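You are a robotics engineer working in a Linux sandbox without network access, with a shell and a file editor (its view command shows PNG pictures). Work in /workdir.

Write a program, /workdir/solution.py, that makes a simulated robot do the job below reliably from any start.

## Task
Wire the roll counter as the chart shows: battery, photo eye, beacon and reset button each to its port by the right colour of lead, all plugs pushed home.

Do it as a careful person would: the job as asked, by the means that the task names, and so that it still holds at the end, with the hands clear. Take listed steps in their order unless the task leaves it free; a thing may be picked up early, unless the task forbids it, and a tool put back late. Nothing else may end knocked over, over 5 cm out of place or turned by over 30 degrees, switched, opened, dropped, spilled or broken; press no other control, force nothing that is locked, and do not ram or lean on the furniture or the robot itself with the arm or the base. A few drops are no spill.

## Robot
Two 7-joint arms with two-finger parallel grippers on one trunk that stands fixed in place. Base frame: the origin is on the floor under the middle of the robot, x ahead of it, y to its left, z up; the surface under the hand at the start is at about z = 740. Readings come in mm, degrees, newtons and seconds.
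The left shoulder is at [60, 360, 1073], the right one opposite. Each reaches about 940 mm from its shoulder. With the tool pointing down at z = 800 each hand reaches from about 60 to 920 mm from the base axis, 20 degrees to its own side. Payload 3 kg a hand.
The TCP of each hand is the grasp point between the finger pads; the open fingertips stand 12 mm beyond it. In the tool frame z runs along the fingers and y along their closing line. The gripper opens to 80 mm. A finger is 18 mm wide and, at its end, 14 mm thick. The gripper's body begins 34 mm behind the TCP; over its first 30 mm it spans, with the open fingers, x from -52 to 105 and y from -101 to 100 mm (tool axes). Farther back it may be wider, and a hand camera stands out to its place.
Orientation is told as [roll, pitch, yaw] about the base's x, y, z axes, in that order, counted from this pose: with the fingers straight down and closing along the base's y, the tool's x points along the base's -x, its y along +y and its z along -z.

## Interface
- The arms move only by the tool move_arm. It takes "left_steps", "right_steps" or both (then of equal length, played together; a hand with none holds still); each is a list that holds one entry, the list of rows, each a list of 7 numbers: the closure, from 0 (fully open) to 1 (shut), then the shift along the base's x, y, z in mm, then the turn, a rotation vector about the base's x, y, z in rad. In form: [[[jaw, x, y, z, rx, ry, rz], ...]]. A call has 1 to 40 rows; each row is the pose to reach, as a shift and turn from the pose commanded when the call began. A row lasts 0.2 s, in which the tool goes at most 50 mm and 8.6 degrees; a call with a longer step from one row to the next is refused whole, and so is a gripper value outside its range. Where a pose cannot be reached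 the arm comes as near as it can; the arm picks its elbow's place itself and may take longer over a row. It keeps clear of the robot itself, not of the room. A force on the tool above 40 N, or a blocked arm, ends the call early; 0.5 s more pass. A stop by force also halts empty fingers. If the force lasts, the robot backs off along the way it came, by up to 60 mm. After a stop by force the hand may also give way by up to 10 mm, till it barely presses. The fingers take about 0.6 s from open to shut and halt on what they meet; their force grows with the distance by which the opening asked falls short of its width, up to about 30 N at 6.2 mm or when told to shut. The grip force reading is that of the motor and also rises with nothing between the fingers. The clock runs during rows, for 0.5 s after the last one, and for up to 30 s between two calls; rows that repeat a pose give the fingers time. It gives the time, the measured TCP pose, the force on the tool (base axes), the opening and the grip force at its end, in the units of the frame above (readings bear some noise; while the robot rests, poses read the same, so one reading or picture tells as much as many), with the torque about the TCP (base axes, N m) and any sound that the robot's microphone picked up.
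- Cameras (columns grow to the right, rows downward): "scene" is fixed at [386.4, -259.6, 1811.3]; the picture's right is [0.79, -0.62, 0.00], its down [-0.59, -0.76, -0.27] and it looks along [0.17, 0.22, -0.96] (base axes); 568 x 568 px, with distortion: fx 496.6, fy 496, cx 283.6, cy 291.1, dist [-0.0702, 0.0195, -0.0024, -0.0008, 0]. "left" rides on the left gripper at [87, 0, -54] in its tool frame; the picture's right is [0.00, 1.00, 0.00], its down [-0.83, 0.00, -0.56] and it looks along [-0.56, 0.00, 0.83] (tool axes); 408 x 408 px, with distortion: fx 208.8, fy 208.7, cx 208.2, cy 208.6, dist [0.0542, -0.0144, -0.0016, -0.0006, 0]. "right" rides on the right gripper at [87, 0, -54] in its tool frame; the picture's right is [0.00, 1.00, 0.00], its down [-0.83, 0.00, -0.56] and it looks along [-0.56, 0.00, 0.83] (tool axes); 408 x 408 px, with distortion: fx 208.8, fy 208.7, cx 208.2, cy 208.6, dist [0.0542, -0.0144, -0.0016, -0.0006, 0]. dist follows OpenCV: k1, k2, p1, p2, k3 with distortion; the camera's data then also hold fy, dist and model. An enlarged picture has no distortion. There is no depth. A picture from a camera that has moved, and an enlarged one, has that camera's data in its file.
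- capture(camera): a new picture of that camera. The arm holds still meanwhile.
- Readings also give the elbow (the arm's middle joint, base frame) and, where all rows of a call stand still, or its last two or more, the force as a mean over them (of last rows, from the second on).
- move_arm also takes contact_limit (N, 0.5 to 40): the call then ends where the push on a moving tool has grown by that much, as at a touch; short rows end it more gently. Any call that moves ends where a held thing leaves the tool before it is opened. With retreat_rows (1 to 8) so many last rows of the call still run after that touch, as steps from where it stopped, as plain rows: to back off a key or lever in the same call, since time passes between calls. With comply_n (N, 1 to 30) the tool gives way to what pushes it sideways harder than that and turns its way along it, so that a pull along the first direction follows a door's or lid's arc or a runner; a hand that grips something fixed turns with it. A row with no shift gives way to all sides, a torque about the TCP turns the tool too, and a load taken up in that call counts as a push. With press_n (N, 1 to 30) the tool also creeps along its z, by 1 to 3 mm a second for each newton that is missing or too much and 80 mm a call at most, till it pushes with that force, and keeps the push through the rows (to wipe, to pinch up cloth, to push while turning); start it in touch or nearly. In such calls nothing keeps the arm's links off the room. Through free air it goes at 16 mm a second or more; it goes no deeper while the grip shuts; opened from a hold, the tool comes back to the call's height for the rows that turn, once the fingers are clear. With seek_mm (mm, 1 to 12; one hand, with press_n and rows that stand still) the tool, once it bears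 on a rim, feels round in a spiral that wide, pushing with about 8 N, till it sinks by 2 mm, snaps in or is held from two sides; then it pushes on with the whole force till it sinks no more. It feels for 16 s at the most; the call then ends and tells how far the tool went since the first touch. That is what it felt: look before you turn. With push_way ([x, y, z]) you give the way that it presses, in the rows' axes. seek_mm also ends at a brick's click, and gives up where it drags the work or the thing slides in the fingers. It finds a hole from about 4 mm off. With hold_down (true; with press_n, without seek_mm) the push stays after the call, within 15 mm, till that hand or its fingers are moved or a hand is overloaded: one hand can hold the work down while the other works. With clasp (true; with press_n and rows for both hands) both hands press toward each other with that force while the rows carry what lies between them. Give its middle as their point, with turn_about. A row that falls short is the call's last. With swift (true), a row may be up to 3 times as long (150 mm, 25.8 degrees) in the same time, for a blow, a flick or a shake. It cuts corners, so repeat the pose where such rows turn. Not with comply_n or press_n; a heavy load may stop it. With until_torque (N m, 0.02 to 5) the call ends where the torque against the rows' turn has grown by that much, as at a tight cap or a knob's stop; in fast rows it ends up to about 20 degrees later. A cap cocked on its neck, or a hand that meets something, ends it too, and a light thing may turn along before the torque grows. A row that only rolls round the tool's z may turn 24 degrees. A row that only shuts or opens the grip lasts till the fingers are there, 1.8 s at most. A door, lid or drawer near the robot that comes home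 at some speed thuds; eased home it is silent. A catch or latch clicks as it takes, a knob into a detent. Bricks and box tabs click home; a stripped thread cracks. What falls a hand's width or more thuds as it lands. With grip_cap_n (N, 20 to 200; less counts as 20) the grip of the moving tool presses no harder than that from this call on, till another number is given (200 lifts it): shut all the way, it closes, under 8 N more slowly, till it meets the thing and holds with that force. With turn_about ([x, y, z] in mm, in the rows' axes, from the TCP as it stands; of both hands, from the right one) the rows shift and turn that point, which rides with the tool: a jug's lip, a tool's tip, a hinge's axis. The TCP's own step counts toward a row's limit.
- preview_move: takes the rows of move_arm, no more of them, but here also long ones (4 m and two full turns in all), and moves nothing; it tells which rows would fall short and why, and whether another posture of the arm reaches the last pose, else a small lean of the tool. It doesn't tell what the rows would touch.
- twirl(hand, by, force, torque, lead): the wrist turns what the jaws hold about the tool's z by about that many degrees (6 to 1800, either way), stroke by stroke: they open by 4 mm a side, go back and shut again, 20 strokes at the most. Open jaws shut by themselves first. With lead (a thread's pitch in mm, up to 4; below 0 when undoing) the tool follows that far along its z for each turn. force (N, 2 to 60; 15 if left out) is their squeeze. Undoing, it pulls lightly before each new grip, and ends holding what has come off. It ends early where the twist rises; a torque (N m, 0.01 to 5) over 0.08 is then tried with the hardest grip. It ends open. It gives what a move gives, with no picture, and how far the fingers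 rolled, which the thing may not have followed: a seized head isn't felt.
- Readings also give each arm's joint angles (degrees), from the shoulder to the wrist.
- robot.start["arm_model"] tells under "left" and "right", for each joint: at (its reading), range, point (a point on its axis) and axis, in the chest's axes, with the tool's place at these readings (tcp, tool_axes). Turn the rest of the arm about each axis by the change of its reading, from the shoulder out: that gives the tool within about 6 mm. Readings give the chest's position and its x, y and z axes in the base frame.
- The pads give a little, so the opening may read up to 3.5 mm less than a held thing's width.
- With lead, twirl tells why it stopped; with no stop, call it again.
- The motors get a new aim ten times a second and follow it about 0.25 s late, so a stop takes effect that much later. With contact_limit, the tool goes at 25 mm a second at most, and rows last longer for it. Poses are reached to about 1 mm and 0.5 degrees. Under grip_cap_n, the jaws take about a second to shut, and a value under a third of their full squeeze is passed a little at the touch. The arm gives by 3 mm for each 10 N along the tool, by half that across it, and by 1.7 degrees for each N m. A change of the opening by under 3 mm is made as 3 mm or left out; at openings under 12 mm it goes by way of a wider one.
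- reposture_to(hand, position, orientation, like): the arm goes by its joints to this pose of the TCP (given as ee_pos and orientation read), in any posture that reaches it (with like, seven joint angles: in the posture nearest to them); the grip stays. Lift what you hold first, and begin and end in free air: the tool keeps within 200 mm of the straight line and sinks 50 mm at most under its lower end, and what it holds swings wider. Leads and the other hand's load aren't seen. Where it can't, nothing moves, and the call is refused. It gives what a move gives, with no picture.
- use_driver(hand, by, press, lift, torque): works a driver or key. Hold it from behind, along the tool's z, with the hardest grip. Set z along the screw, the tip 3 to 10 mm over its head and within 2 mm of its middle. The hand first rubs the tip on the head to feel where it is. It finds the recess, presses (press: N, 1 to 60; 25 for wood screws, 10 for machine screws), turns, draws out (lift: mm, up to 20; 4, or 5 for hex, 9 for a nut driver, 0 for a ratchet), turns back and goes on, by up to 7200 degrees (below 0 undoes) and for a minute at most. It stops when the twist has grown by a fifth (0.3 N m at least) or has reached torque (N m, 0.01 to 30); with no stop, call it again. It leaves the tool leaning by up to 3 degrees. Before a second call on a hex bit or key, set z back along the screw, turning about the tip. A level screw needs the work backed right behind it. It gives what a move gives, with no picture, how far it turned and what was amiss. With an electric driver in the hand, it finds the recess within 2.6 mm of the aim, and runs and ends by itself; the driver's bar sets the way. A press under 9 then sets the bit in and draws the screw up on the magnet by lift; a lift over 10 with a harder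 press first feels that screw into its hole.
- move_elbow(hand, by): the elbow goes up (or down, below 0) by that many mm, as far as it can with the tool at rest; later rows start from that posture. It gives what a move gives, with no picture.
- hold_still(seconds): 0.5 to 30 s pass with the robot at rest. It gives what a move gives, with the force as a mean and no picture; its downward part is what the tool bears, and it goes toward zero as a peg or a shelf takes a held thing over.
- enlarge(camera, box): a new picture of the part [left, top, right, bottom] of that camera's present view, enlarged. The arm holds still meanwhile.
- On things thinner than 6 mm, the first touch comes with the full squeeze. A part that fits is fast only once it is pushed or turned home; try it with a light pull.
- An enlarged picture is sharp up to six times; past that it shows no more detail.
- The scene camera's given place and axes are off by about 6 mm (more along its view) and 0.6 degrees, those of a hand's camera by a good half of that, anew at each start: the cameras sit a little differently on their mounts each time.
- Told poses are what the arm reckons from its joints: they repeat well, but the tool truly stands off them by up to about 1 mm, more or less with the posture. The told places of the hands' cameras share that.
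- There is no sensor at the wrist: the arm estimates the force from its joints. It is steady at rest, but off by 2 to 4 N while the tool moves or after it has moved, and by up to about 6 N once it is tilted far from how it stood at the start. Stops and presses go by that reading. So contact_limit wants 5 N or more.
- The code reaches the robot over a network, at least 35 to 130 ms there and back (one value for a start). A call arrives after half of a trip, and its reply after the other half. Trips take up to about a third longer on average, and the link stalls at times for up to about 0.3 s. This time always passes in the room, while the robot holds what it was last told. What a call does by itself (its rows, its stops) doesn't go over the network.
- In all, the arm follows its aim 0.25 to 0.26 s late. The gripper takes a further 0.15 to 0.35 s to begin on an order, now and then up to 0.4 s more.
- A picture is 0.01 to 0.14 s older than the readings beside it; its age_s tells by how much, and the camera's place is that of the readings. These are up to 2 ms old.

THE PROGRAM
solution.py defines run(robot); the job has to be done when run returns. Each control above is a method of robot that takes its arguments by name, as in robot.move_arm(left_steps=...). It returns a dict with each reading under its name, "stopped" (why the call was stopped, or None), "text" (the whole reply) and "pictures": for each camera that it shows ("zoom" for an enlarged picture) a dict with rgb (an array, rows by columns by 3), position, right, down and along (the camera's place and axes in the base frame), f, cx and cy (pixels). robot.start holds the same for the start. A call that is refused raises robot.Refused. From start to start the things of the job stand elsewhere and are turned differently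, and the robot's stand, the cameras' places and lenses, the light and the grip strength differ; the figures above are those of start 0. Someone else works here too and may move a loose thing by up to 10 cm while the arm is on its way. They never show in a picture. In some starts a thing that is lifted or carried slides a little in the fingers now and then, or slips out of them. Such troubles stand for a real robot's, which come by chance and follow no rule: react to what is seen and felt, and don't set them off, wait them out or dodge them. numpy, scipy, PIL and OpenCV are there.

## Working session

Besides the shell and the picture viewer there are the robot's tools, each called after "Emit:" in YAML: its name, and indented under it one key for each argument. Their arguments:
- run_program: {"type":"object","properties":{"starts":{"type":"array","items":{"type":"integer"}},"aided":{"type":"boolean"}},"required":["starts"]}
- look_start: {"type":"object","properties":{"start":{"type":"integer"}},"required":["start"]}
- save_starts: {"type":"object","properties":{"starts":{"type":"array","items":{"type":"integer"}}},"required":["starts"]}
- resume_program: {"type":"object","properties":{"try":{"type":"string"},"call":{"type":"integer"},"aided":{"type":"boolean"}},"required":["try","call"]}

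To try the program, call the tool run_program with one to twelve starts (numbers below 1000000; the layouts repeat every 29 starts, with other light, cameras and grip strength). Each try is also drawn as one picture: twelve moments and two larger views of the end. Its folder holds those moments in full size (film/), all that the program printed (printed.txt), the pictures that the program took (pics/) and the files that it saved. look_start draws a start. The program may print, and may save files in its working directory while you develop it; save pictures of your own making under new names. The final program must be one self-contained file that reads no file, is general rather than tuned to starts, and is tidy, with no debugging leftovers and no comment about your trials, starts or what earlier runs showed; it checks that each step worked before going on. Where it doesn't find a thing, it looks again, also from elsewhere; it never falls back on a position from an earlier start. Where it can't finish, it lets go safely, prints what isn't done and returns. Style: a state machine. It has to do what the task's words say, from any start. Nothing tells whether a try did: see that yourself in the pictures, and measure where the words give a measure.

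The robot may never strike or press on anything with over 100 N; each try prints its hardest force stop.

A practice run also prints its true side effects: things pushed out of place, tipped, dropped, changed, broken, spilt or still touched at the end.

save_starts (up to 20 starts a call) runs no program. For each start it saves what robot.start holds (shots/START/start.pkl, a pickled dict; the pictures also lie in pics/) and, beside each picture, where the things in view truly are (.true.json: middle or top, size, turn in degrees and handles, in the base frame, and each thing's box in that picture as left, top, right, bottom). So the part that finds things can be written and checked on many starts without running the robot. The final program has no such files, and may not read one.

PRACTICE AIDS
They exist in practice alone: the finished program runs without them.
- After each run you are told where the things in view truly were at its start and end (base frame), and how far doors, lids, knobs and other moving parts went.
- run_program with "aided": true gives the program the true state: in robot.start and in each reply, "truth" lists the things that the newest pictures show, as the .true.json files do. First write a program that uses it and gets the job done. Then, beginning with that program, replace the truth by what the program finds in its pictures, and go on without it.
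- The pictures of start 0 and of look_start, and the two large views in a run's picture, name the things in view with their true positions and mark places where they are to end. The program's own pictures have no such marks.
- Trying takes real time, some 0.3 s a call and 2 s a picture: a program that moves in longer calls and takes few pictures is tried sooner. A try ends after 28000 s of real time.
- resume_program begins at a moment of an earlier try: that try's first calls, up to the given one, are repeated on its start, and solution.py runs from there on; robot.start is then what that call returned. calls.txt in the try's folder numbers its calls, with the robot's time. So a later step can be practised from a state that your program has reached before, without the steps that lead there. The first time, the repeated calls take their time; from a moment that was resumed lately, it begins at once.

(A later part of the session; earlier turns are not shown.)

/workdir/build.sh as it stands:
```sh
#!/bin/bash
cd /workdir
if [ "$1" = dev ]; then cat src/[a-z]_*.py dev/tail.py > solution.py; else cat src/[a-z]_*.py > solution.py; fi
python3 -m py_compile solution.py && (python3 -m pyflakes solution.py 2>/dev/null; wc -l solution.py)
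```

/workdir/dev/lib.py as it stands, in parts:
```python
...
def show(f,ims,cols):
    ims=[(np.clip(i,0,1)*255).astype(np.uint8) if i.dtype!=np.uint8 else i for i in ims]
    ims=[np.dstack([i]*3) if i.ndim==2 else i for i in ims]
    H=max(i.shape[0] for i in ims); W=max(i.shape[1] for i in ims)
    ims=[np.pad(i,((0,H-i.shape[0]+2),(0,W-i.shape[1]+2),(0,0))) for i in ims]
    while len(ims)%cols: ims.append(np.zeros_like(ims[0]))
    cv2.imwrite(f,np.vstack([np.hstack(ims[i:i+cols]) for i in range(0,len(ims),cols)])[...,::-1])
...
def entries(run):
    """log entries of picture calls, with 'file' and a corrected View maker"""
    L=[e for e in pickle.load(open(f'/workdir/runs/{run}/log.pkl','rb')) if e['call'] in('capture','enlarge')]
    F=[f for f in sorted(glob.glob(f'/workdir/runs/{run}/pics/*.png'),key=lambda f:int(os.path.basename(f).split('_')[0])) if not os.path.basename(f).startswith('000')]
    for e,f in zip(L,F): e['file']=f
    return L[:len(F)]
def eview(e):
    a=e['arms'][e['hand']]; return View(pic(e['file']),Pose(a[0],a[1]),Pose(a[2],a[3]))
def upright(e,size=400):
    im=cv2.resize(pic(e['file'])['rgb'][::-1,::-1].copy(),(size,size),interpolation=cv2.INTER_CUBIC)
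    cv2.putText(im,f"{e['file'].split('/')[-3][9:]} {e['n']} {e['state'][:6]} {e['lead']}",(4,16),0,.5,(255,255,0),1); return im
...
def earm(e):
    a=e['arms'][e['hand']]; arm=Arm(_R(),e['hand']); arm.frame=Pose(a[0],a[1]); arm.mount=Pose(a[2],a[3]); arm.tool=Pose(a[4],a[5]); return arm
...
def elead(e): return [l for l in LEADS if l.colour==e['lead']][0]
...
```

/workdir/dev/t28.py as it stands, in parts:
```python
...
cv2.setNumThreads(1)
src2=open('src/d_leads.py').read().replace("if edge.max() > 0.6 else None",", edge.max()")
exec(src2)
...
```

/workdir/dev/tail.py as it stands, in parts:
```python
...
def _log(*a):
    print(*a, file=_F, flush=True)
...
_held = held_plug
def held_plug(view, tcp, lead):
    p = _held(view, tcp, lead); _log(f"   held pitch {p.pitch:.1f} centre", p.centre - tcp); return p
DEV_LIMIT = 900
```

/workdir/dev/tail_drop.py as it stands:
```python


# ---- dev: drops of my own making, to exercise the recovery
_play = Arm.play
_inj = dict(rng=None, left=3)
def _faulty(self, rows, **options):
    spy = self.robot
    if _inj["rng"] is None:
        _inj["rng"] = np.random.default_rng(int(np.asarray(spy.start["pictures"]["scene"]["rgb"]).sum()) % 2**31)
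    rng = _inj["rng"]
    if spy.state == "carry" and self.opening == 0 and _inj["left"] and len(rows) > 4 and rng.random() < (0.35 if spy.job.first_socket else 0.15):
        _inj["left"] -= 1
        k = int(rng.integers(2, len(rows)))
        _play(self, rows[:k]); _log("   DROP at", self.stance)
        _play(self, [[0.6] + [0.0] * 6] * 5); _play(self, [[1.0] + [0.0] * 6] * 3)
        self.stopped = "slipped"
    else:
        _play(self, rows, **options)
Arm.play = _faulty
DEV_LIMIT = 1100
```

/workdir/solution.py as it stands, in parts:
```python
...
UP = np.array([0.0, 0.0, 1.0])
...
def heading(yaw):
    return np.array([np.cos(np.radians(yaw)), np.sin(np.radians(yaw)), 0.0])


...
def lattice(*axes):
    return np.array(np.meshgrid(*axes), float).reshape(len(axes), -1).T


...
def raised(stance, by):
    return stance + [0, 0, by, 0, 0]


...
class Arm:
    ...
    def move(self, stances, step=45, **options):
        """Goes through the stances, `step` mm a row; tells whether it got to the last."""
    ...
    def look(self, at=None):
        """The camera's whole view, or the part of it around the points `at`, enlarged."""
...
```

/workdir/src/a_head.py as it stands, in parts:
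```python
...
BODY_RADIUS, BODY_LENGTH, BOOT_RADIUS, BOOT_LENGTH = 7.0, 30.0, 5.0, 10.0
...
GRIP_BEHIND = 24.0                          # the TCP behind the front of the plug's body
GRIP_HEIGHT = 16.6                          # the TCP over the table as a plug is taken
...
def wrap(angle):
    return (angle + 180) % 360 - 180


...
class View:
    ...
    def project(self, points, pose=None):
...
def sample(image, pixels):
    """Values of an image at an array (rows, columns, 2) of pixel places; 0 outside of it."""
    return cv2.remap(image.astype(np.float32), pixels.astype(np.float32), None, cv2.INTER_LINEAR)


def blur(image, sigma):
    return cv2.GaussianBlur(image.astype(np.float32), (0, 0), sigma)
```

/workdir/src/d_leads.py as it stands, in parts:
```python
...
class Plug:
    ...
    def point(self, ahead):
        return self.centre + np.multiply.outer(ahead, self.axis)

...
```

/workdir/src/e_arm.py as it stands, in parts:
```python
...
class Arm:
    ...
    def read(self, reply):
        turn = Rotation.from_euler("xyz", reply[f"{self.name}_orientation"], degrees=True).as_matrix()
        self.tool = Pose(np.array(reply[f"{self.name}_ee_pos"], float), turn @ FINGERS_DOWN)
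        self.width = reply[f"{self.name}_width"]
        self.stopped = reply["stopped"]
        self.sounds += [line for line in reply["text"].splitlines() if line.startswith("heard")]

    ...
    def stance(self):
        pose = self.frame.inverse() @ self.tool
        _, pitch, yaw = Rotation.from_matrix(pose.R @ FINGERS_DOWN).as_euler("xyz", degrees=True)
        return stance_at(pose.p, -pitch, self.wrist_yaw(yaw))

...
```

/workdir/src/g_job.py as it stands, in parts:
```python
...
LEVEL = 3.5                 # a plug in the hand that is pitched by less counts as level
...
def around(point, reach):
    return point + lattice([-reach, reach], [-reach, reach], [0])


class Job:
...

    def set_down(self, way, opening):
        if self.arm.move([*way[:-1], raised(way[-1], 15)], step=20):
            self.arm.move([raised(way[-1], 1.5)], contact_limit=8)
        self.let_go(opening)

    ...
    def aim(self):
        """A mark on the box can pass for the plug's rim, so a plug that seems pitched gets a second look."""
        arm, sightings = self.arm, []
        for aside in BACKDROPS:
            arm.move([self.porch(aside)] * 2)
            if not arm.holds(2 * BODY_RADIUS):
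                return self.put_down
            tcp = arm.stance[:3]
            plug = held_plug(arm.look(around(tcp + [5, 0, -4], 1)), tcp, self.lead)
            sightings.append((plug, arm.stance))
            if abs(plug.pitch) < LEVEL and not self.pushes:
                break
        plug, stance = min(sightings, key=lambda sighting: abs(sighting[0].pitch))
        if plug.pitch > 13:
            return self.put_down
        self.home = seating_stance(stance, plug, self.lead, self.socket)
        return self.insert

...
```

View /workdir/view/a.png

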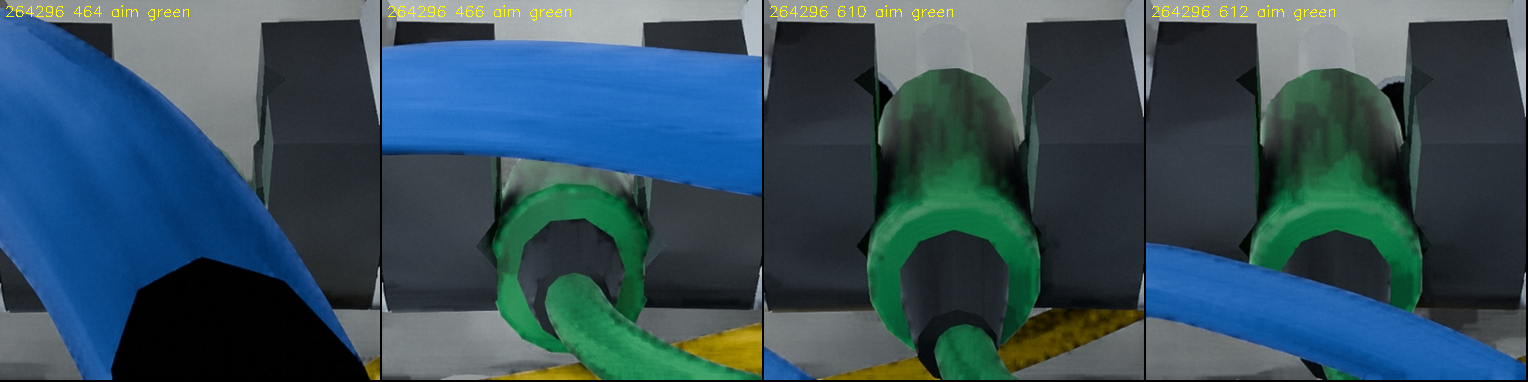

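```bash
cd /workdir; cat > dev/t30.py <<'EOF'
exec(open('dev/lib.py').read())
from multiprocessing import Pool
cv2.setNumThreads(1)
def cover(view,tcp,lead):
    usual = tcp + [GRIP_BEHIND - BODY_LENGTH, 0, BODY_RADIUS - GRIP_HEIGHT]
    pts = usual + np.array([[x,y,z] for x,z in zip(np.linspace(0,BODY_LENGTH,20),np.linspace(3,BODY_RADIUS+4,20)) for y in(-3,0,3)])
    h,s,v=cv2.cvtColor(sample(blur(view.rgb,1.2),view.project(pts[None])),cv2.COLOR_RGB2HSV)[0].T
    return ((abs(wrap(h-lead.hue))>30)&(s>.45)&(v>.15)).mean()
def work(run):
    out=[]
    try: E=[e for e in entries(run) if e['state']=='aim' and e['call']=='enlarge']
    except Exception as x: return out
    for e in E:
        v=eview(e); arm=earm(e); lead=elead(e); tcp=arm.stance[:3]
        c=cover(v,tcp,lead)
        out.append((run,e['n'],e['socket'],round(float(c),2),round(held_plug(v,tcp,lead).pitch,1) if c>0 else None))
    return out
runs=[os.path.basename(os.path.dirname(f)) for f in sorted(glob.glob('runs/*/log.pkl')) if f[5:8]>='011' and f[5:8]!='026']
with Pool(2) as p: R=sum(p.map(work,runs),[])
print(len(R)); Q=sorted([r for r in R if r[3]>0],key=lambda r:-r[3]); print(len(Q))
for r in Q[:24]: print(r)
show('view/a.png',[upright([e for e in entries(r[0]) if e['n']==r[1]][0],260) for r in Q[:18]],6)
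EOF
time python3 dev/t30.py
```

```text
814
20
('012_start67', 215, 'RESET', 1.0, 11.0)
('022_start135', 233, 'RESET', 0.83, 10.2)
('027_start264296', 464, 'RESET', 0.82, -12.6)
('015_start243039', 227, 'RESET', 0.78, 3.0)
('027_start264296', 466, 'RESET', 0.52, 13.7)
('014_start151', 240, 'RESET', 0.4, 1.3)
('013_start106', 235, 'RESET', 0.37, -0.3)
('014_start135', 269, 'RESET', 0.35, -7.0)
('014_start135', 264, 'RESET', 0.22, 5.9)
('013_start106', 229, 'RESET', 0.2, 0.2)
('016_start296', 235, 'LAMP', 0.15, -0.5)
('013_start106', 240, 'RESET', 0.13, 12.9)
('013_start78', 185, 'reset button', 0.12, -0.1)
('013_start106', 270, 'RESET', 0.1, 4.0)
('022_start801099', 232, 'RESET', 0.1, 3.9)
('014_start151', 200, 'LAMP', 0.08, -2.0)
('012_start67', 221, 'RESET', 0.07, 15.8)
('015_start656389', 206, 'RESET', 0.03, -0.8)
('013_start79', 238, 'reset button', 0.02, 3.4)
('015_start799943', 277, 'reset button', 0.02, 0.5)
real	0m8.719s
user	0m12.692s
sys	0m1.154s
```

View /workdir/view/a.png

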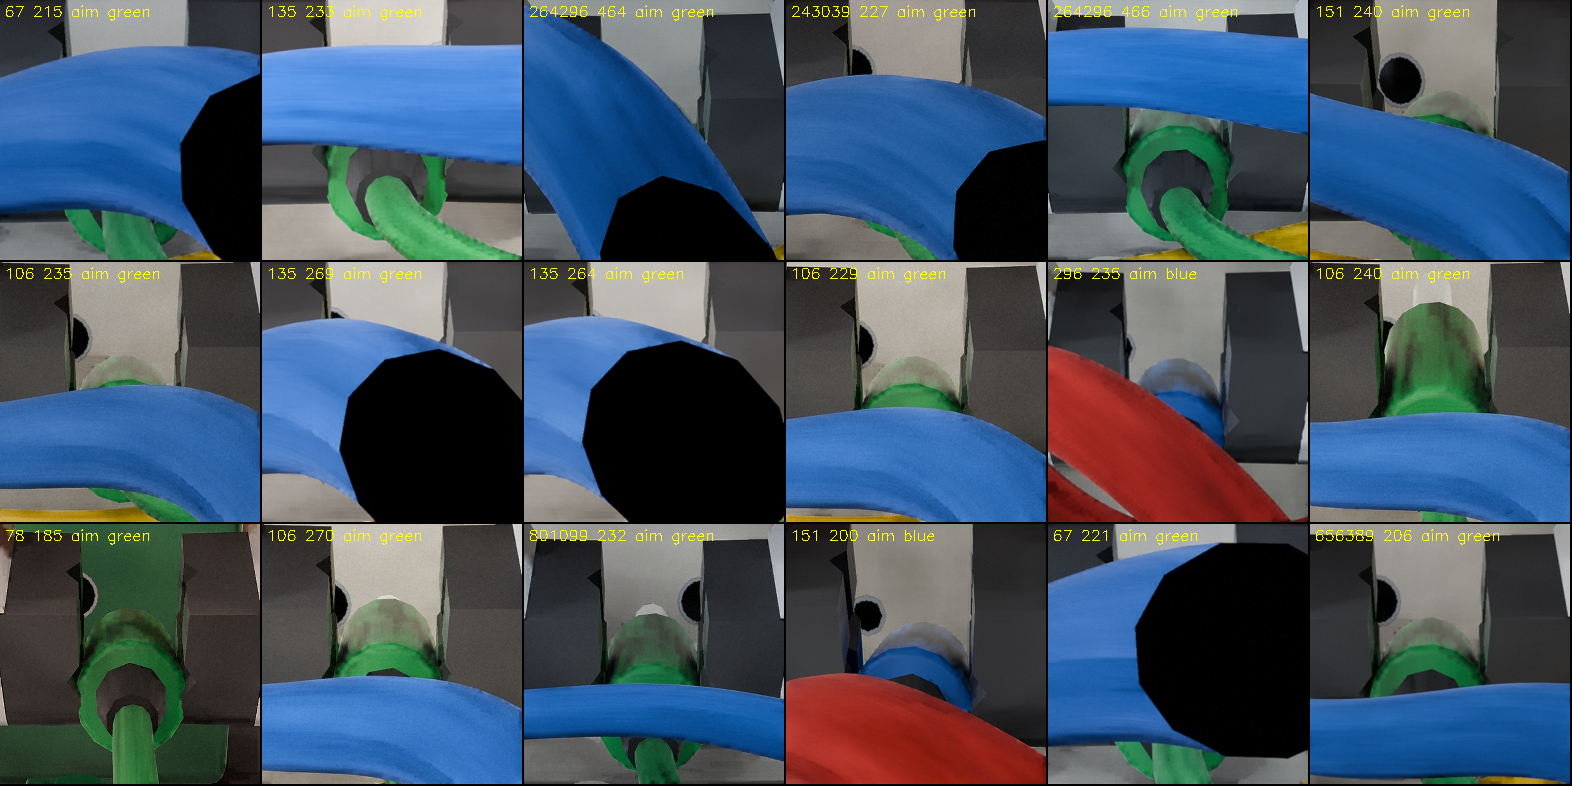

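```bash
cd /workdir; python3 - <<'EOF'
def edit(p,*pairs):
    s=open(p).read()
    for a,b in pairs:
        assert s.count(a)==1,a
        s=s.replace(a,b)
    open(p,'w').write(s)
edit('src/d_leads.py',('''def held_plug(view, tcp, lead):
    """The plug between the fingers, seen from behind against a plain face.
''','''def usual_plug(tcp):
    """A plug between the fingers as it was taken from the table."""
    return Plug(tcp + [GRIP_BEHIND - BODY_LENGTH / 2, 0, BODY_RADIUS - GRIP_HEIGHT], heading(0))


def screened(view, tcp, lead):
    """Whether another lead's cord stands between the camera and the plug in the fingers."""
    ridge = usual_plug(tcp).point(np.linspace(-0.5, 0.5, 20) * BODY_LENGTH) + np.outer(np.linspace(3, 11, 20), UP)
    colours = sample(blur(view.rgb, 1.2), view.project(ridge + lattice([0], [-3, 0, 3], [0])[:, None]))
    hue, saturation, value = cv2.split(cv2.cvtColor(colours, cv2.COLOR_RGB2HSV))
    foreign = (abs(wrap(hue - lead.hue)) > 30) & (saturation > 0.45) & (value > 0.15)
    return (foreign | (value < 0.03)).mean() > 0.25


def held_plug(view, tcp, lead):
    """The plug between the fingers, seen from behind against a plain face.
'''),("    usual = tcp + [GRIP_BEHIND - BODY_LENGTH, 0, BODY_RADIUS - GRIP_HEIGHT]\n","    usual = usual_plug(tcp).point(-BODY_LENGTH / 2)\n"))
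edit('src/g_job.py',('''        """A mark on the box can pass for the plug's rim, so a plug that seems pitched gets a second look."""
''','''        """Looks how the plug sits in the fingers; twice if a cord is in the way or a mark may pass for its rim."""
'''),('''            plug = held_plug(arm.look(around(tcp + [5, 0, -4], 1)), tcp, self.lead)
            sightings.append((plug, arm.stance))
            if abs(plug.pitch) < LEVEL and not self.pushes:
                break
        plug, stance = min(sightings, key=lambda sighting: abs(sighting[0].pitch))
''','''            view = arm.look(around(tcp + [5, 0, -4], 1))
            if not screened(view, tcp, self.lead):
                plug = held_plug(view, tcp, self.lead)
                sightings.append((plug, arm.stance))
                if abs(plug.pitch) < LEVEL and not self.pushes:
                    break
        plug, stance = min(sightings, key=lambda sighting: abs(sighting[0].pitch), default=(usual_plug(tcp), arm.stance))
'''),('''    def set_down(self, way, opening):
        if self.arm.move([*way[:-1], raised(way[-1], 15)], step=20):
''','''    def set_down(self, way, opening):
        """Takes what is held along a way and lets it go at the end, or where it snags."""
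        if self.arm.move([*way[:-1], raised(way[-1], 15)], step=20, contact_limit=15):
'''))
s=open('dev/tail.py').read()
s=s.replace("DEV_LIMIT = 900","""_screened = screened
def screened(view, tcp, lead):
    r = _screened(view, tcp, lead)
    if r: _log("   SCREENED")
    return r
DEV_LIMIT = 1500""")
open('dev/tail.py','w').write(s)
s=open('dev/tail_drop.py').read().replace("DEV_LIMIT = 1100","DEV_LIMIT = 1800"); open('dev/tail_drop.py','w').write(s)
EOF
cat > dev/t31.py <<'EOF'
exec(open('dev/lib.py').read())
runs=[os.path.basename(os.path.dirname(f)) for f in sorted(glob.glob('runs/*/log.pkl')) if f[5:8]>='011' and f[5:8]!='026']
n=0; Z=[]
for run in runs:
    for e in entries(run):
        if e['state']=='aim' and e['call']=='enlarge':
            v=eview(e); tcp=earm(e).stance[:3]; n+=1
            if screened(v,tcp,elead(e)): print(run,e['n'],e['socket'])
print(n)
EOF
python3 dev/t31.py; ./build.sh dev; cat dev/tail_drop.py >> solution.py
```

```text
012_start67 215 RESET
012_start67 221 RESET
013_start106 235 RESET
014_start135 264 RESET
014_start135 269 RESET
014_start151 240 RESET
015_start243039 227 RESET
022_start135 233 RESET
027_start264296 464 RESET
027_start264296 466 RESET
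814
1427 solution.py
```

Emit:
run_program:
  starts: [264296,190546,106,67,876335,291047,506651,99685,331510]
  aided: true

```text
start 264296: the program ran to its end; ended at 544 s after 413 calls; force stops 0; side effects: none; picture: runs/028_start264296/film.png
truly, at the start (base frame, mm): blue lead middle [764.0, -319.0, 743.0]; blue plug middle [866.0, -258.0, 747.0], turned -70.0 degrees; blue plug middle [880.0, -300.0, 747.0], turned -70.0 degrees; red lead middle [777.0, 318.0, 743.0]; red plug middle [893.0, 314.0, 747.0], turned -103.0 degrees; red plug middle [883.0, 271.0, 747.0], turned -103.0 degrees; green lead middle [684.0, -393.0, 744.0]; green plug middle [782.0, -314.0, 747.0], turned -56.0 degrees; green plug middle [799.0, -347.0, 747.0], turned -59.0 degrees; yellow lead middle [709.0, 454.0, 743.0]; yellow plug middle [825.0, 474.0, 747.0], turned -91.0 degrees; yellow plug middle [824.0, 430.0, 747.0], turned -91.0 degrees
truly, at the end (base frame, mm): blue lead middle [631.0, -24.0, 773.0]; blue plug middle [697.0, 68.0, 780.0], turned -90.0 degrees; blue plug middle [697.0, -142.0, 780.0], turned -91.0 degrees; red lead middle [620.0, 120.0, 763.0]; red plug middle [695.0, 23.0, 780.0], turned -90.0 degrees; red plug middle [695.0, 225.0, 780.0], turned -90.0 degrees; green lead middle [633.0, -107.0, 777.0]; green plug middle [705.0, -23.0, 780.0], turned -89.0 degrees; green plug middle [705.0, -224.0, 780.0], turned 89.0 degrees; yellow lead middle [604.0, 56.0, 768.0]; yellow plug middle [697.0, -67.0, 780.0], turned -91.0 degrees; yellow plug middle [697.0, 143.0, 780.0], turned -90.0 degrees
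spci sDspci spci spcBsDspcBsDHUci sDspci sDspcBspci sDspci spci spci vvvvvvvv 8 t 543.7

start 190546: the program ran to its end; ended at 560 s after 403 calls; force stops 0; side effects: none; picture: runs/028_start190546/film.png
truly, at the start (base frame, mm): blue lead middle [591.0, -362.0, 743.0]; blue plug middle [703.0, -325.0, 747.0], turned -83.0 degrees; blue plug middle [709.0, -369.0, 747.0], turned -83.0 degrees; red lead middle [720.0, 389.0, 743.0]; red plug middle [834.0, 410.0, 747.0], turned -89.0 degrees; red plug middle [833.0, 366.0, 747.0], turned -90.0 degrees; green lead middle [697.0, -287.0, 743.0]; green plug middle [805.0, -229.0, 747.0], turned -65.0 degrees; green plug middle [824.0, -269.0, 747.0], turned -65.0 degrees; yellow lead middle [680.0, 408.0, 745.0]; yellow plug middle [759.0, 499.0, 747.0], turned -51.0 degrees; yellow plug middle [785.0, 458.0, 747.0], turned -52.0 degrees
truly, at the end (base frame, mm): blue lead middle [616.0, 22.0, 771.0]; blue plug middle [697.0, -93.0, 780.0], turned -90.0 degrees; blue plug middle [697.0, 118.0, 780.0], turned -90.0 degrees; red lead middle [615.0, 175.0, 762.0]; red plug middle [695.0, 73.0, 780.0], turned -90.0 degrees; red plug middle [694.0, 275.0, 779.0], turned -89.0 degrees; green lead middle [610.0, -73.0, 769.0]; green plug middle [705.0, -175.0, 780.0], turned -90.0 degrees; green plug middle [705.0, 28.0, 780.0], turned -90.0 degrees; yellow lead middle [615.0, 88.0, 765.0]; yellow plug middle [697.0, 193.0, 780.0], turned 91.0 degrees; yellow plug middle [697.0, -17.0, 780.0], turned 89.0 degrees
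sDsDsHsDspci spci spci sDspci sDspci sDspcBsDspci sDspcBspci spci vvvvvvvv 8 t 560.1

start 106: the program ran to its end; ended at 711 s after 522 calls; force stops 0; side effects: none; picture: runs/028_start106/film.png
truly, at the start (base frame, mm): blue lead middle [764.0, -319.0, 743.0]; blue plug middle [866.0, -258.0, 747.0], turned -70.0 degrees; blue plug middle [880.0, -300.0, 747.0], turned -70.0 degrees; red lead middle [777.0, 318.0, 743.0]; red plug middle [893.0, 314.0, 747.0], turned -103.0 degrees; red plug middle [883.0, 271.0, 747.0], turned -103.0 degrees; green lead middle [684.0, -393.0, 744.0]; green plug middle [782.0, -314.0, 747.0], turned -56.0 degrees; green plug middle [799.0, -347.0, 747.0], turned -59.0 degrees; yellow lead middle [709.0, 454.0, 743.0]; yellow plug middle [825.0, 474.0, 747.0], turned -91.0 degrees; yellow plug middle [824.0, 430.0, 747.0], turned -91.0 degrees
truly, at the end (base frame, mm): blue lead middle [607.0, -38.0, 771.0]; blue plug middle [697.0, -143.0, 780.0], turned -90.0 degrees; blue plug middle [697.0, 68.0, 780.0], turned -90.0 degrees; red lead middle [614.0, 120.0, 765.0]; red plug middle [695.0, 23.0, 780.0], turned -90.0 degrees; red plug middle [695.0, 225.0, 780.0], turned -90.0 degrees; green lead middle [615.0, -122.0, 771.0]; green plug middle [705.0, -22.0, 780.0], turned -83.0 degrees; green plug middle [705.0, -225.0, 780.0], turned 90.0 degrees; yellow lead middle [602.0, 48.0, 767.0]; yellow plug middle [697.0, -67.0, 780.0], turned -90.0 degrees; yellow plug middle [697.0, 143.0, 780.0], turned -90.0 degrees
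spci sDspci spci spcBsDsDHUci sDspcBsDspci sDspci spci sDspciii sDspsDsHUci sDsDsHUci spcii vvvvvvvv 8 t 711.1

start 67: the program ran to its end; ended at 560 s after 416 calls; force stops 0; side effects: none; picture: runs/028_start67/film.png
truly, at the start (base frame, mm): blue lead middle [791.0, -485.0, 743.0]; blue plug middle [877.0, -403.0, 747.0], turned -57.0 degrees; blue plug middle [900.0, -440.0, 747.0], turned -57.0 degrees; red lead middle [723.0, 308.0, 743.0]; red plug middle [835.0, 338.0, 747.0], turned -86.0 degrees; red plug middle [838.0, 294.0, 747.0], turned -86.0 degrees; green lead middle [791.0, -266.0, 743.0]; green plug middle [908.0, -240.0, 747.0], turned -120.0 degrees; green plug middle [886.0, -278.0, 747.0], turned -120.0 degrees; yellow lead middle [794.0, 392.0, 743.0]; yellow plug middle [912.0, 392.0, 747.0], turned -79.0 degrees
truly, at the end (base frame, mm): blue lead middle [610.0, -38.0, 769.0]; blue plug middle [697.0, -143.0, 780.0], turned -90.0 degrees; blue plug middle [697.0, 68.0, 780.0], turned -90.0 degrees; red lead middle [626.0, 122.0, 763.0]; red plug middle [695.0, 225.0, 780.0], turned -90.0 degrees; red plug middle [695.0, 23.0, 780.0], turned -90.0 degrees; green lead middle [615.0, -119.0, 765.0]; green plug middle [705.0, -225.0, 780.0], turned -90.0 degrees; green plug middle [705.0, -22.0, 780.0], turned -90.0 degrees; yellow lead middle [612.0, 39.0, 766.0]; yellow plug middle [697.0, -67.0, 780.0], turned -90.0 degrees; yellow plug middle [697.0, 143.0, 780.0], turned -89.0 degrees
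sDspci spcBsDHUcBsDspspcBsDspci sDspci spci sDspci spci spci sDspci spci vvvvvvvv 8 t 559.7

start 876335: the program ran to its end; ended at 542 s after 390 calls; force stops 0; side effects: none; picture: runs/028_start876335/film.png
truly, at the start (base frame, mm): blue lead middle [621.0, -462.0, 743.0]; blue plug middle [710.0, -384.0, 747.0], turned -59.0 degrees; blue plug middle [732.0, -421.0, 747.0], turned -59.0 degrees; red lead middle [619.0, 425.0, 743.0]; red plug middle [731.0, 395.0, 747.0], turned -116.0 degrees; red plug middle [711.0, 356.0, 747.0], turned -116.0 degrees; green lead middle [778.0, -226.0, 743.0]; green plug middle [904.0, -214.0, 747.0], turned -116.0 degrees; green plug middle [885.0, -253.0, 747.0], turned -116.0 degrees; yellow lead middle [757.0, 356.0, 747.0]; yellow plug middle [874.0, 365.0, 747.0], turned -97.0 degrees; yellow plug middle [868.0, 322.0, 747.0], turned -97.0 degrees
truly, at the end (base frame, mm): blue lead middle [609.0, 12.0, 770.0]; blue plug middle [697.0, -93.0, 780.0], turned -90.0 degrees; blue plug middle [697.0, 117.0, 780.0], turned -90.0 degrees; red lead middle [614.0, 169.0, 764.0]; red plug middle [695.0, 73.0, 780.0], turned -90.0 degrees; red plug middle [695.0, 275.0, 780.0], turned -89.0 degrees; green lead middle [616.0, -65.0, 769.0]; green plug middle [705.0, -175.0, 780.0], turned -90.0 degrees; green plug middle [705.0, 28.0, 780.0], turned -90.0 degrees; yellow lead middle [601.0, 99.0, 769.0]; yellow plug middle [697.0, -17.0, 780.0], turned -91.0 degrees; yellow plug middle [697.0, 193.0, 780.0], turned -90.0 degrees
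sDsDspci spci sDspcBspci sDspci spci spci sDspci spcBsDsDspcii vvvvvvvv 8 t 541.5

start 291047: the program ran to its end; ended at 491 s after 370 calls; force stops 0; side effects: none; picture: runs/028_start291047/film.png
truly, at the start (base frame, mm): blue lead middle [813.0, -393.0, 744.0]; blue plug middle [905.0, -324.0, 747.0], turned -57.0 degrees; blue plug middle [929.0, -361.0, 747.0], turned -57.0 degrees; red lead middle [570.0, 351.0, 743.0]; red plug middle [686.0, 340.0, 747.0], turned -106.0 degrees; red plug middle [674.0, 298.0, 747.0], turned -106.0 degrees; green lead middle [698.0, -361.0, 743.0]; green plug middle [822.0, -336.0, 747.0], turned -89.0 degrees; green plug middle [822.0, -380.0, 747.0], turned -89.0 degrees; yellow lead middle [628.0, 443.0, 743.0]; yellow plug middle [746.0, 455.0, 747.0], turned -95.0 degrees; yellow plug middle [742.0, 412.0, 747.0], turned -95.0 degrees
truly, at the end (base frame, mm): blue lead middle [614.0, -38.0, 768.0]; blue plug middle [697.0, -143.0, 780.0], turned -90.0 degrees; blue plug middle [697.0, 68.0, 780.0], turned -90.0 degrees; red lead middle [618.0, 121.0, 766.0]; red plug middle [695.0, 23.0, 780.0], turned -90.0 degrees; red plug middle [695.0, 225.0, 780.0], turned -89.0 degrees; green lead middle [607.0, -124.0, 769.0]; green plug middle [705.0, -225.0, 780.0], turned -90.0 degrees; green plug middle [705.0, -22.0, 780.0], turned -90.0 degrees; yellow lead middle [602.0, 47.0, 768.0]; yellow plug middle [697.0, -67.0, 780.0], turned -90.0 degrees; yellow plug middle [697.0, 143.0, 780.0], turned -90.0 degrees
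spci sDspcBsDspcBsHUcBsDspci spci spci spci spci sDspci spci spci vvvvvvvv 8 t 491.0

start 506651: the program ran to its end; ended at 515 s after 397 calls; force stops 0; side effects: none; picture: runs/028_start506651/film.png
truly, at the start (base frame, mm): blue lead middle [796.0, -353.0, 743.0]; blue plug middle [900.0, -305.0, 747.0], turned -113.0 degrees; blue plug middle [883.0, -346.0, 747.0], turned -113.0 degrees; red lead middle [796.0, 331.0, 743.0]; red plug middle [911.0, 326.0, 747.0], turned -103.0 degrees; red plug middle [902.0, 284.0, 747.0], turned -103.0 degrees; green lead middle [616.0, -353.0, 743.0]; green plug middle [737.0, -315.0, 747.0], turned -83.0 degrees; green plug middle [742.0, -359.0, 747.0], turned -83.0 degrees; yellow lead middle [627.0, 368.0, 743.0]; yellow plug middle [714.0, 449.0, 747.0], turned -58.0 degrees; yellow plug middle [737.0, 411.0, 747.0], turned -58.0 degrees
truly, at the end (base frame, mm): blue lead middle [616.0, -35.0, 772.0]; blue plug middle [697.0, -143.0, 780.0], turned -90.0 degrees; blue plug middle [697.0, 68.0, 780.0], turned -90.0 degrees; red lead middle [619.0, 117.0, 767.0]; red plug middle [695.0, 23.0, 779.0], turned -90.0 degrees; red plug middle [695.0, 225.0, 780.0], turned -89.0 degrees; green lead middle [612.0, -122.0, 766.0]; green plug middle [705.0, -225.0, 780.0], turned -90.0 degrees; green plug middle [705.0, -22.0, 780.0], turned -90.0 degrees; yellow lead middle [603.0, 46.0, 769.0]; yellow plug middle [697.0, -67.0, 780.0], turned -91.0 degrees; yellow plug middle [697.0, 143.0, 780.0], turned -90.0 degrees
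spci sDspcBsDspcBspspci spci sDspcBsDspci sDspci sDspci spci spci vvvvvvvv 8 t 515.2

start 99685: the program ran to its end; ended at 561 s after 425 calls; force stops 0; side effects: none; picture: runs/028_start99685/film.png
truly, at the start (base frame, mm): blue lead middle [744.0, -487.0, 743.0]; blue plug middle [848.0, -432.0, 747.0], turned -73.0 degrees; blue plug middle [861.0, -474.0, 747.0], turned -73.0 degrees; red lead middle [545.0, 250.0, 743.0]; red plug middle [655.0, 286.0, 747.0], turned -82.0 degrees; red plug middle [661.0, 243.0, 747.0], turned -82.0 degrees; green lead middle [720.0, -327.0, 743.0]; green plug middle [843.0, -311.0, 747.0], turned -119.0 degrees; green plug middle [822.0, -350.0, 747.0], turned -119.0 degrees; yellow lead middle [804.0, 368.0, 743.0]; yellow plug middle [919.0, 340.0, 747.0], turned -114.0 degrees; yellow plug middle [901.0, 300.0, 747.0], turned -114.0 degrees
truly, at the end (base frame, mm): blue lead middle [610.0, -87.0, 769.0]; blue plug middle [697.0, -193.0, 780.0], turned -90.0 degrees; red lead middle [614.0, 76.0, 763.0]; red plug middle [695.0, 175.0, 780.0], turned -90.0 degrees; red plug middle [695.0, -27.0, 780.0], turned -90.0 degrees; green lead middle [618.0, -178.0, 767.0]; green plug middle [705.0, -275.0, 780.0], turned -90.0 degrees; green plug middle [705.0, -72.0, 780.0], turned -90.0 degrees; yellow lead middle [615.0, -11.0, 763.0]; yellow plug middle [697.0, -117.0, 780.0], turned -90.0 degrees; yellow plug middle [697.0, 93.0, 780.0], turned -89.0 degrees
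spci spcBspcBsDvFspci sDspcBsDsHUci spci spci sDspci spci spci sDspci spci vvvvvvvv 8 t 560.9

start 331510: the program ran to its end; ended at 491 s after 381 calls; force stops 0; side effects: none; picture: runs/028_start331510/film.png
truly, at the start (base frame, mm): blue lead middle [818.0, -389.0, 743.0]; blue plug middle [927.0, -343.0, 747.0], turned -78.0 degrees; blue plug middle [936.0, -386.0, 747.0], turned -78.0 degrees; red lead middle [666.0, 376.0, 743.0]; red plug middle [779.0, 399.0, 747.0], turned -89.0 degrees; red plug middle [780.0, 355.0, 747.0], turned -89.0 degrees; green lead middle [756.0, -309.0, 743.0]; green plug middle [864.0, -243.0, 747.0], turned -69.0 degrees; green plug middle [879.0, -284.0, 747.0], turned -69.0 degrees; yellow lead middle [731.0, 533.0, 743.0]; yellow plug middle [839.0, 486.0, 747.0], turned -124.0 degrees; yellow plug middle [815.0, 449.0, 747.0], turned -124.0 degrees
truly, at the end (base frame, mm): blue lead middle [660.0, 12.0, 769.0]; blue plug middle [747.0, -93.0, 780.0], turned -90.0 degrees; blue plug middle [747.0, 118.0, 780.0], turned -89.0 degrees; red lead middle [663.0, 173.0, 761.0]; red plug middle [745.0, 73.0, 780.0], turned -90.0 degrees; red plug middle [745.0, 275.0, 780.0], turned -90.0 degrees; green lead middle [656.0, -75.0, 770.0]; green plug middle [755.0, -175.0, 780.0], turned -90.0 degrees; green plug middle [755.0, 28.0, 780.0], turned -90.0 degrees; yellow lead middle [662.0, 89.0, 766.0]; yellow plug middle [747.0, -17.0, 780.0], turned -90.0 degrees; yellow plug middle [747.0, 193.0, 780.0], turned -90.0 degrees
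sDspcBspci spci spcBsDspci spcBsDspci sDspci sDspci sDspci spci vvvvvvvv 8 t 490.8
```

```bash
cd /workdir; cat > dev/t32.py <<'EOF'
exec(open('dev/lib.py').read())
ims=[]
for run,so in (('028_start106','RESET'),('028_start106','reset button'),('028_start99685','LAMP'),('028_start99685','beacon')):
    e=[e for e in entries(run) if e['state']=='check_plug' and e['socket']==so][-1]
    ims.append(upright(e,380))
    print(run,so,[(t['centre'],t['yaw'],t['tilt']) for t in e['truth'] if t['name']==e['lead']+' plug'])
show('view/a.png',ims,4)
EOF
python3 dev/t32.py; grep -c SCREENED runs/028*/log.txt | tr '\n' ' '; grep "CL15\|contact_limit': 15" runs/028*/log.txt | grep -c "changed by"
```

```text
028_start106 RESET [([705.0, -22.0, 780.0], -83.0, 89), ([705.0, -225.0, 780.0], 90.0, 90)]
028_start106 reset button [([705.0, -22.0, 780.0], -83.0, 89), ([705.0, -225.0, 780.0], 90.0, 90)]
028_start99685 LAMP [([697.0, -193.0, 780.0], -90.0, 90), ([697.0, 18.0, 780.0], -90.0, 90)]
028_start99685 beacon [([697.0, -193.0, 780.0], -90.0, 90), ([697.0, 18.0, 780.0], -90.0, 90)]
runs/028_start106/log.txt:4 runs/028_start190546/log.txt:0 runs/028_start264296/log.txt:0 runs/028_start291047/log.txt:0 runs/028_start331510/log.txt:0 runs/028_start506651/log.txt:0 runs/028_start67/log.txt:1 runs/028_start876335/log.txt:1 runs/028_start99685/log.txt:0 0
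```

View /workdir/view/a.png

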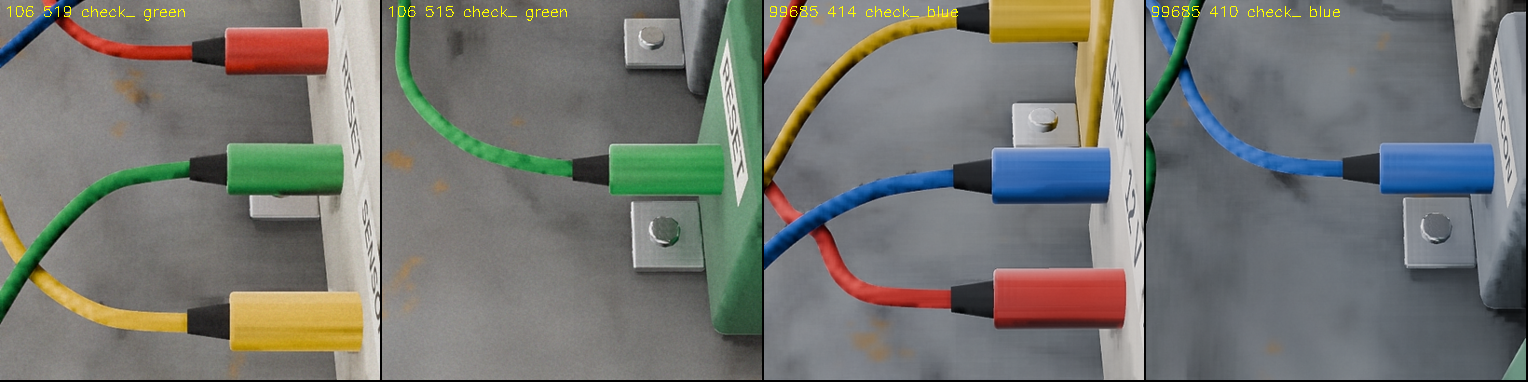

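```bash
cd /workdir; ./build.sh; cp solution.py dev/final_029.py; md5sum solution.py; python3 -m pyflakes solution.py 2>&1 | head; grep -n -i "truth\|pickle\|open(\|debug\|trial\|start [0-9]\|layout\|_log\|TODO" solution.py; awk 'length>122' solution.py | wc -l; grep -n "print(" solution.py
```

```text
1357 solution.py
b99940954020c668e9d850bd7feb617b  solution.py
python3.13: No module named pyflakes
0
1017:                print(f"A move was refused: {refusal}")
1153:            print("The row of boxes was not found.")
1352:                print(f"Not done: the {lead.colour} lead was not found to be home in the {socket} socket.")
```

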